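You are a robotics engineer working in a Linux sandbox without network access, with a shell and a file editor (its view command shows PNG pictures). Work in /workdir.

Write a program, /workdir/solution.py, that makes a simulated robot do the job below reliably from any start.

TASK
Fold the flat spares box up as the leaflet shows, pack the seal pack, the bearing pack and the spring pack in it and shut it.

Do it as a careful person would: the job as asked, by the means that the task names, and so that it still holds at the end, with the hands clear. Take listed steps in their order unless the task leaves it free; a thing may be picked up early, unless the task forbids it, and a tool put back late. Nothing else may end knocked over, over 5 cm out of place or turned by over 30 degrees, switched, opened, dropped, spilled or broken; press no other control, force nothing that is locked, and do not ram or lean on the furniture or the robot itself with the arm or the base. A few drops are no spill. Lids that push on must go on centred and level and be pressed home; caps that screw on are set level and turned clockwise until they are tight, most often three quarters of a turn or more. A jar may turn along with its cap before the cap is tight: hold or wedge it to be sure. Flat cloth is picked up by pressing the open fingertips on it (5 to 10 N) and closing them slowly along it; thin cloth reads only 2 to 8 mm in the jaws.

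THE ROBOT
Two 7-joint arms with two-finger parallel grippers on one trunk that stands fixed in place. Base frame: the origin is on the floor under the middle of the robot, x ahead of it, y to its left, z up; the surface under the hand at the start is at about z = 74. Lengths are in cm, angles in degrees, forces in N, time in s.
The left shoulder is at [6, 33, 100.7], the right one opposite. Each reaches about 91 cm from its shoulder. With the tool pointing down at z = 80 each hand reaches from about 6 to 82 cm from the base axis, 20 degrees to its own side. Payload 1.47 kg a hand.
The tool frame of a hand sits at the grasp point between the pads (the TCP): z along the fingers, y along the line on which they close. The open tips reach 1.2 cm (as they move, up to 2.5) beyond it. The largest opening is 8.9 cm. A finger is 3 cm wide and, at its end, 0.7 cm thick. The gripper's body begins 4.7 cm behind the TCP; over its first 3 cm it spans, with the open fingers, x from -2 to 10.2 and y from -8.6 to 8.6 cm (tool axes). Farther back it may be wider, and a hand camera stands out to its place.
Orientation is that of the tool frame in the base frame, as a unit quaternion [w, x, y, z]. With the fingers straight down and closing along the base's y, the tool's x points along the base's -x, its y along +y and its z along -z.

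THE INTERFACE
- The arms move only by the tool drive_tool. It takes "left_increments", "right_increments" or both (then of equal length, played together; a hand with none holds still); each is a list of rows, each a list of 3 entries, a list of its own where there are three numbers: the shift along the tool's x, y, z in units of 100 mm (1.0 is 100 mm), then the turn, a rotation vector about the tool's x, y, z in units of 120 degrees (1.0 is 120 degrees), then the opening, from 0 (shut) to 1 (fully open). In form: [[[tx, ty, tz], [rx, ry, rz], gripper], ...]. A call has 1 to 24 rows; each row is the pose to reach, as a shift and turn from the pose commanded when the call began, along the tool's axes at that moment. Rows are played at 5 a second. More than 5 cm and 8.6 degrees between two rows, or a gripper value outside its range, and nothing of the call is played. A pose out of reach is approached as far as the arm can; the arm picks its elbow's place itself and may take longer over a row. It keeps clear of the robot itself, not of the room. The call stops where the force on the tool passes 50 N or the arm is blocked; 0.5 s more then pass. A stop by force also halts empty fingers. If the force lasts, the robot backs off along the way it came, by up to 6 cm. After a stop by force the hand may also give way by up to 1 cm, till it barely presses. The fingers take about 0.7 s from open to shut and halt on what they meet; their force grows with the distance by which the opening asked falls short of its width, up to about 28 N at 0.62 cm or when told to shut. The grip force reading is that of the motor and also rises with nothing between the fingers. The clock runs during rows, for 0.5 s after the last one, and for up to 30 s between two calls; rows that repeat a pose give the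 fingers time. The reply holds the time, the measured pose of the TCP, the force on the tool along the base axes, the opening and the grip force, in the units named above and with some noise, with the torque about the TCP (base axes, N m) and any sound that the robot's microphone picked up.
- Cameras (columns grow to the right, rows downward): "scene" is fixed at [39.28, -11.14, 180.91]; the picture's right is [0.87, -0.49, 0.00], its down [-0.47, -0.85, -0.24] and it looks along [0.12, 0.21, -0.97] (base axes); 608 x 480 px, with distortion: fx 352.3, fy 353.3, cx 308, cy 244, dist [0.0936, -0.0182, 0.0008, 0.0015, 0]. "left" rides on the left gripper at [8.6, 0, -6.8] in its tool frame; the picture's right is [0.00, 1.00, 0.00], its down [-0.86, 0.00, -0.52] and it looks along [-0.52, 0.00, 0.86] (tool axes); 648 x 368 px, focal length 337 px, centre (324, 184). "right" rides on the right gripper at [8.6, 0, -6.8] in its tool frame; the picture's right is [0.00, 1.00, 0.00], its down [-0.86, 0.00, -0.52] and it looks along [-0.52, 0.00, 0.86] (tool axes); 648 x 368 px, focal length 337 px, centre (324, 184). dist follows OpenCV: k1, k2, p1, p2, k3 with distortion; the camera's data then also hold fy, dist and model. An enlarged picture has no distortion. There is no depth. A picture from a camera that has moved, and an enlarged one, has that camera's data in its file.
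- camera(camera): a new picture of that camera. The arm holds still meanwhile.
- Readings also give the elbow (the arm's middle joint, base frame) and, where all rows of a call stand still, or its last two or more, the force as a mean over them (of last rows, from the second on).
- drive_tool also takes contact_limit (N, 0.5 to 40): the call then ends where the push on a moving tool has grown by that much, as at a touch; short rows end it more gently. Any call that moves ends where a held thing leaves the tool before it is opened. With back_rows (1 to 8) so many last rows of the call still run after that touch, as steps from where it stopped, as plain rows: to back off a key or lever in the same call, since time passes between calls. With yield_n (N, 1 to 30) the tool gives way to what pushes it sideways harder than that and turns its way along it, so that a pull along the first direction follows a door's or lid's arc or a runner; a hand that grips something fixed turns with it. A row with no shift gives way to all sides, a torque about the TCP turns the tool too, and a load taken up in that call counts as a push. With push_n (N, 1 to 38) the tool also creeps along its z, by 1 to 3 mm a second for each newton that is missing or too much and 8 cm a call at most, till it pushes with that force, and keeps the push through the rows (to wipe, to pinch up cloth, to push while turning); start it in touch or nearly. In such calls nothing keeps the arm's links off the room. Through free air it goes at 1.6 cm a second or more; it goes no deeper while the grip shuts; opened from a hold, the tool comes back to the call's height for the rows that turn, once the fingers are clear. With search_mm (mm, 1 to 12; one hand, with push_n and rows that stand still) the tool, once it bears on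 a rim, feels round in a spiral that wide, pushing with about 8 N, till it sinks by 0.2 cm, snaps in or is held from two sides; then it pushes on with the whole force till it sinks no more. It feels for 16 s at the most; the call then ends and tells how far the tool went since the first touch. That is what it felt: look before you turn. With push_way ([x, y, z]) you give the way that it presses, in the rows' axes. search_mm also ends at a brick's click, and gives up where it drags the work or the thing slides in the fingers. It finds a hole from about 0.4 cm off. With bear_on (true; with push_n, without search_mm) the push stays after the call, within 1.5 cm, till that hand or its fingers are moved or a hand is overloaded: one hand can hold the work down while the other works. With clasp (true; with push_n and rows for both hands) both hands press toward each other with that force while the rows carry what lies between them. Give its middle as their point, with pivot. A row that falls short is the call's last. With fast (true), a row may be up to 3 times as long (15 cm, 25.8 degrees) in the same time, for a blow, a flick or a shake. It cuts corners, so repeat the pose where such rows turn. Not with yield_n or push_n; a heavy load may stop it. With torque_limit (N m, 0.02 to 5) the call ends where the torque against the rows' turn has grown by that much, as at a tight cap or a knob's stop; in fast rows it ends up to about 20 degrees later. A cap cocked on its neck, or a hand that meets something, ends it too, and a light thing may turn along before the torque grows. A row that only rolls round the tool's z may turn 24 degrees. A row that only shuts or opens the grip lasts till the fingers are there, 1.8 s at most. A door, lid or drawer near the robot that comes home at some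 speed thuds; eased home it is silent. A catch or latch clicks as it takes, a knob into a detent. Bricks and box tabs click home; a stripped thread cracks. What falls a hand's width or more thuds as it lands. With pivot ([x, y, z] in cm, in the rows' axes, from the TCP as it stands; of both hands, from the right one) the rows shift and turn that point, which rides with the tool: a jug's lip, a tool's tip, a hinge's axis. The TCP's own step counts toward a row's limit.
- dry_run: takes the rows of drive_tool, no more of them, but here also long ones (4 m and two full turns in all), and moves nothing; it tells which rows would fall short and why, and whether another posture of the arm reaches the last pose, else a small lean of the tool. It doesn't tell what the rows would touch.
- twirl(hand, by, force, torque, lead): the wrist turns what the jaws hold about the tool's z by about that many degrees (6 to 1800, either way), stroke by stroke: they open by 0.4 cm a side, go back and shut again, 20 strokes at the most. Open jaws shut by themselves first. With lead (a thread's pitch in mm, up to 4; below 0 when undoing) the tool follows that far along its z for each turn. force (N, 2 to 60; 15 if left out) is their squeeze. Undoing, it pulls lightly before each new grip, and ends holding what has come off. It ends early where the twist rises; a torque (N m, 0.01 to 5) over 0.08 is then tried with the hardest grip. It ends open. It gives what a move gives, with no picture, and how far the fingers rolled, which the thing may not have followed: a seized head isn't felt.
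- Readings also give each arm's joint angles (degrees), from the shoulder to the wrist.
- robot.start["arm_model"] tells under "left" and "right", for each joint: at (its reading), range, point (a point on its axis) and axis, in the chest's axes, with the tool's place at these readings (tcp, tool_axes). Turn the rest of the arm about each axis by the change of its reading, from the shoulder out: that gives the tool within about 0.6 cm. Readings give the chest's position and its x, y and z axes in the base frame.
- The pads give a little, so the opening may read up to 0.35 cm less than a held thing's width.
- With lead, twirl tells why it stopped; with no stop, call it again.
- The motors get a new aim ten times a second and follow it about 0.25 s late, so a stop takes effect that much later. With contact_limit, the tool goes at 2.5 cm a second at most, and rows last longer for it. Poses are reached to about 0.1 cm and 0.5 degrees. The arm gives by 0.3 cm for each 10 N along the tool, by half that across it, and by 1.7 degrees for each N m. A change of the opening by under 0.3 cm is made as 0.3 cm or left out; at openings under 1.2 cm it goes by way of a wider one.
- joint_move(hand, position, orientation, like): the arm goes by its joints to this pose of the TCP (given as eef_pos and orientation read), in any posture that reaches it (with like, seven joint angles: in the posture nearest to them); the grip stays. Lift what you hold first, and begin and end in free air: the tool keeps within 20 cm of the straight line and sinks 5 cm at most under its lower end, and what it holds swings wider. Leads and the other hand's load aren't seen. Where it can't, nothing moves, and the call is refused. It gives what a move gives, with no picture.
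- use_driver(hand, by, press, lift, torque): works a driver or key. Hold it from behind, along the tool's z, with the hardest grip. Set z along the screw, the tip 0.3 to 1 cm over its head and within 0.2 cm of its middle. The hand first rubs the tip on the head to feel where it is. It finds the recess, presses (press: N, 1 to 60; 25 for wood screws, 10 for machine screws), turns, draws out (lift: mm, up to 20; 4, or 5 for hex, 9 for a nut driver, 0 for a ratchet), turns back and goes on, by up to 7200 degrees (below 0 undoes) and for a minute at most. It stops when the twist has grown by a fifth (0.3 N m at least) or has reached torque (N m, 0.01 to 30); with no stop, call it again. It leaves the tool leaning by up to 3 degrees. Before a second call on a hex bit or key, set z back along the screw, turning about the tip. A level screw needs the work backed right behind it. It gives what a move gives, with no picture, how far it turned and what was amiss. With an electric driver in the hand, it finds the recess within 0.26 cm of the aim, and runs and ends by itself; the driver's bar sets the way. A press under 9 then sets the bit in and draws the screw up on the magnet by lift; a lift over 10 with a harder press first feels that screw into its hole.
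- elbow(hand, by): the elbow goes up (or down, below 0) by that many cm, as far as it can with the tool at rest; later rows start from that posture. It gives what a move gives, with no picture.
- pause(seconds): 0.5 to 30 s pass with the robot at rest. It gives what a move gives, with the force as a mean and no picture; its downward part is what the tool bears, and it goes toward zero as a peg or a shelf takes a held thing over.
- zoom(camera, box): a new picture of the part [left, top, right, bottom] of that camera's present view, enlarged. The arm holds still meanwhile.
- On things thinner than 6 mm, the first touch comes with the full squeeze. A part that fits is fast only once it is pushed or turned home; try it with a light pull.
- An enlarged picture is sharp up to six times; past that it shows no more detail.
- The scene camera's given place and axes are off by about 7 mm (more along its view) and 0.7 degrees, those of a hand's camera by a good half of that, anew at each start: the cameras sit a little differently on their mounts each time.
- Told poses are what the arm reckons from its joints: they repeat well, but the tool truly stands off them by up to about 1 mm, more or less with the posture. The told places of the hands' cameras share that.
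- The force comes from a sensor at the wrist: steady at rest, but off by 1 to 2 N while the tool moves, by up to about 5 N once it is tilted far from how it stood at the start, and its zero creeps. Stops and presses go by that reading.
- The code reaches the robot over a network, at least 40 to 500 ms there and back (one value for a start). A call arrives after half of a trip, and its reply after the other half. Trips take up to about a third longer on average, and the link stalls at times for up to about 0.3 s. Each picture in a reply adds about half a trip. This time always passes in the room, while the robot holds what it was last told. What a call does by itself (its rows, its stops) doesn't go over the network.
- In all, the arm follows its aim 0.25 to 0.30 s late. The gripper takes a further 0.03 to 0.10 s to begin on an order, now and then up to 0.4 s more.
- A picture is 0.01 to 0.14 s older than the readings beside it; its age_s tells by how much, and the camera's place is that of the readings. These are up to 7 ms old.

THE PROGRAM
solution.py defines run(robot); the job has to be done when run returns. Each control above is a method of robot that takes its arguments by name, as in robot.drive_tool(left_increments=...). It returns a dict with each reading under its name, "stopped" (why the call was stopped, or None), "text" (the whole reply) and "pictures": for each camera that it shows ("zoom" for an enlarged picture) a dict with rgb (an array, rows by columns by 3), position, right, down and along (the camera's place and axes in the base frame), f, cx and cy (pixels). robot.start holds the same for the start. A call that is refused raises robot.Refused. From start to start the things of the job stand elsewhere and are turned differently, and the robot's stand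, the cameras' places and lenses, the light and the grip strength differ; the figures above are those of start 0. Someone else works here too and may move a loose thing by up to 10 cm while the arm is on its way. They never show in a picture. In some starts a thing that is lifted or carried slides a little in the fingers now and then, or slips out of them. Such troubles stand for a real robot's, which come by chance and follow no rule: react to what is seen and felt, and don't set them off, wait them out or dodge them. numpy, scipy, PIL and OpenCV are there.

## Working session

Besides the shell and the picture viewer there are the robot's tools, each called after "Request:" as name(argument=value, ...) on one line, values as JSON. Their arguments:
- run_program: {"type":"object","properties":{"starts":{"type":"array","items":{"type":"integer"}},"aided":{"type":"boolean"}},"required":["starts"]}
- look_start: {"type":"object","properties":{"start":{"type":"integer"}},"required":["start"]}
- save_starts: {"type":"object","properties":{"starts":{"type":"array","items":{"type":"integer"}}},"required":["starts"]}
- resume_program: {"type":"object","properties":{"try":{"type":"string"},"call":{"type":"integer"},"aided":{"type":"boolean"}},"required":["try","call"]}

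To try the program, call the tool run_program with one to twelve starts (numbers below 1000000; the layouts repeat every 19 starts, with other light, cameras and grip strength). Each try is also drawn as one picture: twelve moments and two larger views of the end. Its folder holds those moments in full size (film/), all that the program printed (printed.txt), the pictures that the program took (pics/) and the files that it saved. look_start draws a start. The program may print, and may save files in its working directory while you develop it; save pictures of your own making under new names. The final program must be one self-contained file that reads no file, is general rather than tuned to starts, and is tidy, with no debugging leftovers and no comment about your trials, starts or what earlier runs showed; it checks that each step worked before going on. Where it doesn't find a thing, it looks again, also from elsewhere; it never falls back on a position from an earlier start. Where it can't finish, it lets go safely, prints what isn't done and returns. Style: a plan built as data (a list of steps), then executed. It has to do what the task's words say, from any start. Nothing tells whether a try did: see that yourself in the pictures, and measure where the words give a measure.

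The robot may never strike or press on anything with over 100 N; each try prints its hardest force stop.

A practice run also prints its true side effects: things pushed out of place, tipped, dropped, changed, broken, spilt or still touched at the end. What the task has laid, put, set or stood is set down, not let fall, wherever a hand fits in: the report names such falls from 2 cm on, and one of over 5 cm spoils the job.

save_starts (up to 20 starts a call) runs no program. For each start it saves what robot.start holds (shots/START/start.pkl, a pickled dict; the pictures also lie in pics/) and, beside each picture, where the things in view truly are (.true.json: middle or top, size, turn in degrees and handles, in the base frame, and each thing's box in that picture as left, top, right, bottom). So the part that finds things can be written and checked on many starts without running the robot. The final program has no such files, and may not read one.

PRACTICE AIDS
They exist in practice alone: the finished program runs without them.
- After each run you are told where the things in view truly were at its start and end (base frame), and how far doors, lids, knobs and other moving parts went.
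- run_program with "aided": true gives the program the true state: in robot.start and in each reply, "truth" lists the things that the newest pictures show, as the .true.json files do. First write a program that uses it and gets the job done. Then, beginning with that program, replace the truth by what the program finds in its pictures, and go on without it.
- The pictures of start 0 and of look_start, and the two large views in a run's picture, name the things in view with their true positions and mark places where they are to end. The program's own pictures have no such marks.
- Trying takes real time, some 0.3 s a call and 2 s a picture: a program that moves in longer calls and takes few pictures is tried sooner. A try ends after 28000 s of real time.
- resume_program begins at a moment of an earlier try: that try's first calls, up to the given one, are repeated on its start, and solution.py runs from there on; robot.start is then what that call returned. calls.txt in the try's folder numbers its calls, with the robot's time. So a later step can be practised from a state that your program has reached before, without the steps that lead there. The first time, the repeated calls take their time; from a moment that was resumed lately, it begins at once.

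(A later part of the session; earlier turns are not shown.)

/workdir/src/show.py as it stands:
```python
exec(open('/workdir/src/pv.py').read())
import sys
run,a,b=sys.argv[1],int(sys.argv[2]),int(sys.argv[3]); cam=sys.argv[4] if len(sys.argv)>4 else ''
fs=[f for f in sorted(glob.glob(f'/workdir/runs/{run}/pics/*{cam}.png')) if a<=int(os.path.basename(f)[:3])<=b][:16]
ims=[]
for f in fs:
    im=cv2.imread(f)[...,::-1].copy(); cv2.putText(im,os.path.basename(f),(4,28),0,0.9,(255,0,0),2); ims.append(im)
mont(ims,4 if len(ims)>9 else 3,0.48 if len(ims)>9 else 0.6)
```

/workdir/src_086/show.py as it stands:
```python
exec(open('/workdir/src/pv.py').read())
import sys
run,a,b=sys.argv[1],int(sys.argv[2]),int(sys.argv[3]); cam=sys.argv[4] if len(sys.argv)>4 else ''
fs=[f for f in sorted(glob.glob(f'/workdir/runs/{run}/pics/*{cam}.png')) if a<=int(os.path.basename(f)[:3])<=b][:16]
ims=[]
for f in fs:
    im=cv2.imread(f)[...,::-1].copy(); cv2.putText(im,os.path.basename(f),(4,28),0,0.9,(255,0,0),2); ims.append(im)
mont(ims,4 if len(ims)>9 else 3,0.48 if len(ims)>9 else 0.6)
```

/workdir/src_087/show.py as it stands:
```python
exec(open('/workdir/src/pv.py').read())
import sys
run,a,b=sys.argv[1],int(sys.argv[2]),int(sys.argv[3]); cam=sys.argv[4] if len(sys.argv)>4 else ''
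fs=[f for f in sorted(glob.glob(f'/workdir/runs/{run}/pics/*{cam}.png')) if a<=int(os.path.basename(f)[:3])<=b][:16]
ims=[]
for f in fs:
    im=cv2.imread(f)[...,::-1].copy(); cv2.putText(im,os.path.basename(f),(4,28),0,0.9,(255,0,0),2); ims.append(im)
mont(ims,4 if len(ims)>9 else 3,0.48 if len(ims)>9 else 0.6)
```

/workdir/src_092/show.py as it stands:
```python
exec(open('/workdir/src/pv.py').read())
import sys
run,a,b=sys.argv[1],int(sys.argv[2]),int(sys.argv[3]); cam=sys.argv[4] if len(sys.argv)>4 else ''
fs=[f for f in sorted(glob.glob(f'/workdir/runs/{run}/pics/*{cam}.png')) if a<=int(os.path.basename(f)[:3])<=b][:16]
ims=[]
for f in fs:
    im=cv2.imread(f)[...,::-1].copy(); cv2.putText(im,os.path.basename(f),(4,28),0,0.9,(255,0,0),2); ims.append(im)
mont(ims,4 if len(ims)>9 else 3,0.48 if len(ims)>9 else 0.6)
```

View /tmp/m093.png

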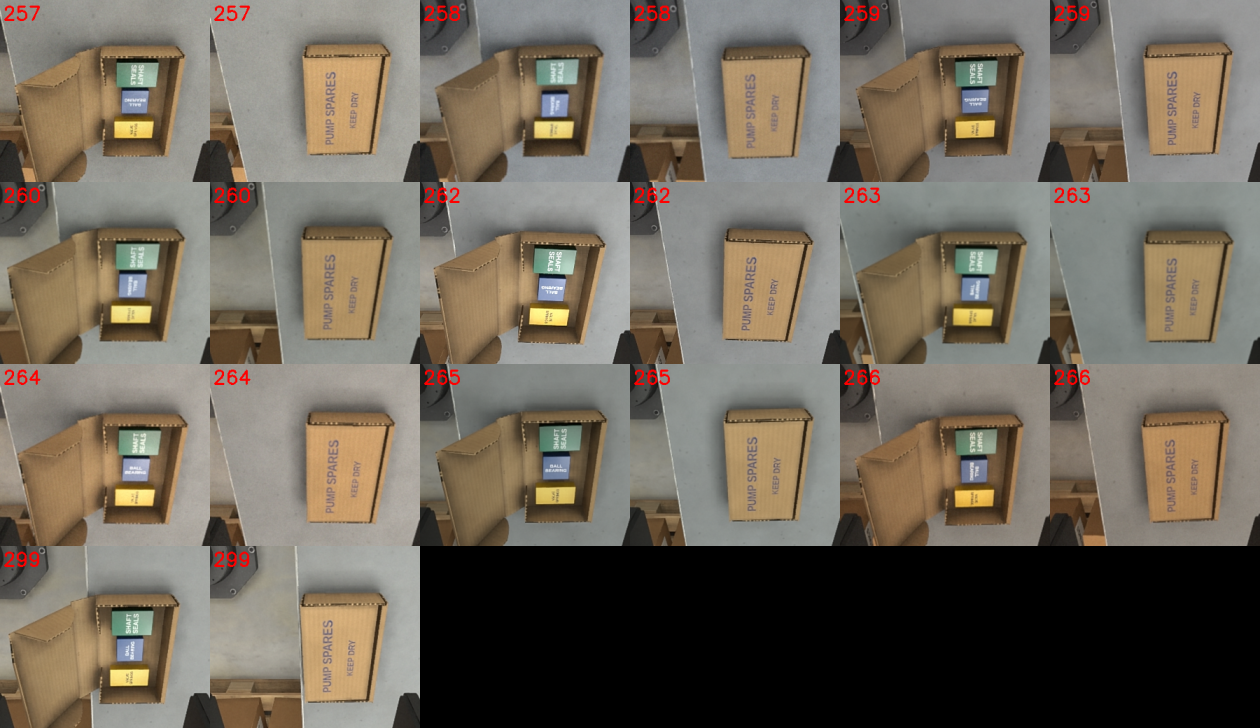

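View /tmp/m299.png

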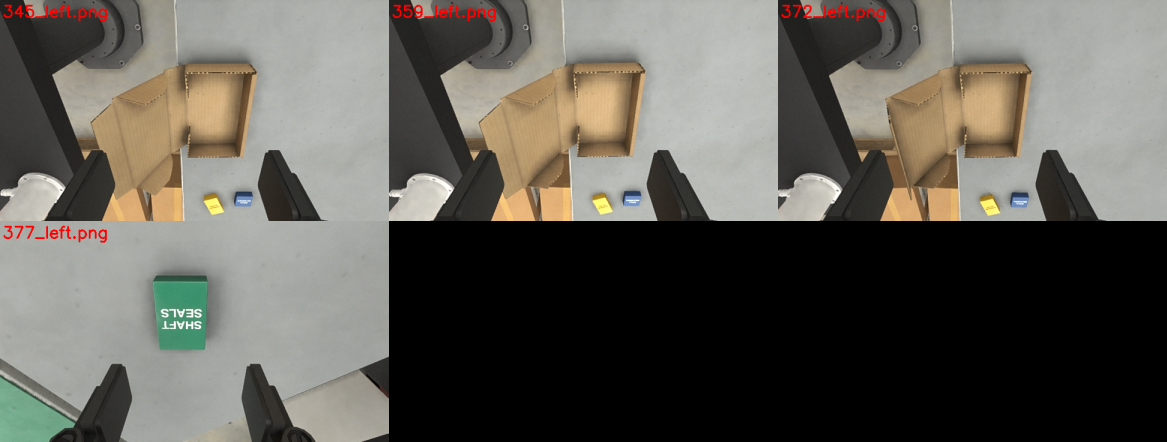

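```bash
cd /workdir/src; ./py show.py 093_start299 386 425 left; cd ..; python3 -m py_compile solution.py && echo compiles; wc -l solution.py; grep -n -E "open\(|pickle|truth|np\.load|imread|imwrite|TODO|debug|start [0-9]|run [0-9]" solution.py; grep -n "^import\|^from" solution.py; grep -n "#" solution.py | grep -v -- "-----" | cut -c1-170; python3 -m pyflakes solution.py 2>/dev/null; for r in runs/09[23]_*; do echo "$(basename $r): $(grep -v 'is folded' $r/printed.txt | cut -c1-70 | tr '\n' ';')"; done
```

```text
compiles
1732 solution.py
7:import contextlib
8:import itertools
9:import math
10:import re
11:from collections import namedtuple
13:import cv2
14:import numpy as np
15:from scipy import ndimage
16:from scipy.spatial.transform import Rotation
710:        self.box = None                               # the frame of the box
711:        self.angles = dict.fromkeys(BOX.hinges, 0.0)  # the angle of each crease
712:        self.loose = {}                               # creases that may have moved, and by how much
713:        self.bent = {}                                # how far each crease was last bent over
714:        self.views = []                               # the pictures in which the box was last found
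715:        self.packs = {}                               # the frame of each pack
716:        self.sides = self.bare = None                 # the table's edges, and the map of its free cells
717:        self.station = None                           # the frame in which the box is worked
718:        self.holder = None                            # the hand that pins the box, and where
1038:        for _ in range(2):  # once the packs are known, their edges cannot pass for the table's
1113:            # well behind the slots, in which a fingertip would catch
092_start247: set the packs aside: it did not work;pack the seal pack: the fingers missed the seal pack;
092_start248: set the packs aside: the fingers missed the bearing pack;fold the right wing in: it did not work;
092_start250: fold the left side up: stopped in row 17 (right hand): the force on th;
092_start251: 
092_start252: 
092_start253: pack the spring pack: the fingers missed the spring pack;
092_start254: set the packs aside: the fingers missed the bearing pack;
092_start255: fold the front wall up: the pad lost the edge;
092_start256: 
092_start268: set the packs aside: the fingers missed the spring pack;pack the bearing pack: it did not work;
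093_start257: 
093_start258: 
093_start259: 
093_start260: 
093_start262: pack the bearing pack: it did not work;
093_start263: set the packs aside: the fingers missed the bearing pack;
093_start264: 
093_start265: pack the bearing pack: it did not work;
093_start266: 
093_start299: fold the left wing in: it did not work;pack the seal pack: stopped in row 16 (left hand): the held thing left;pack the seal pack: stopped in row 2 (left hand): the force on the too;
```

View /tmp/m.png

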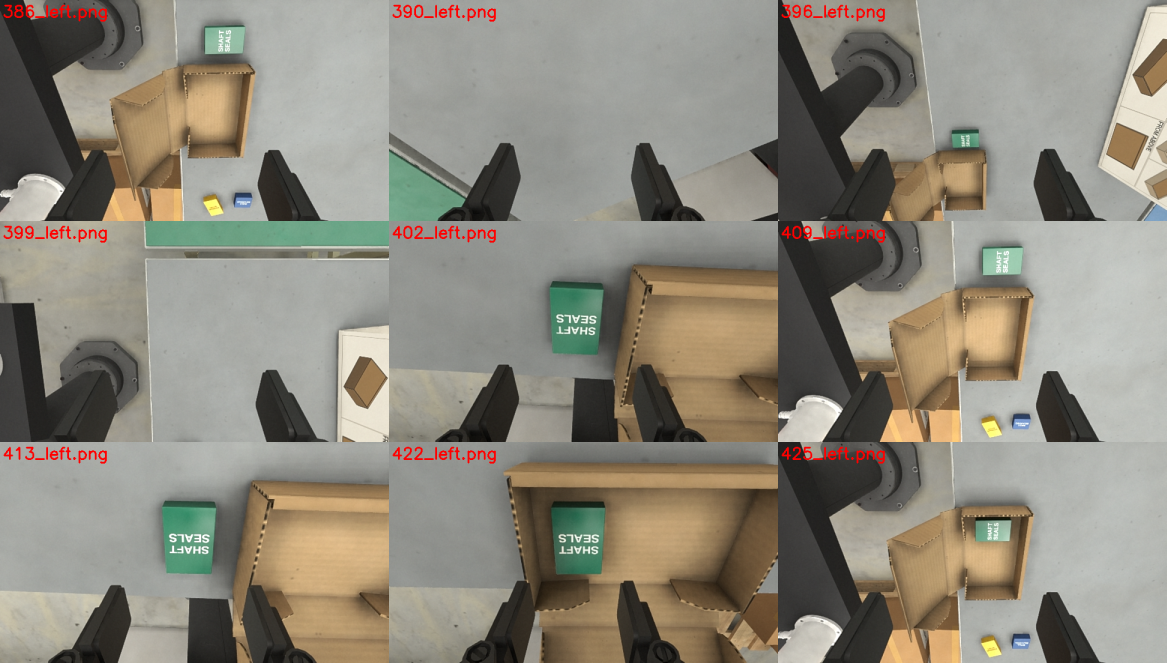

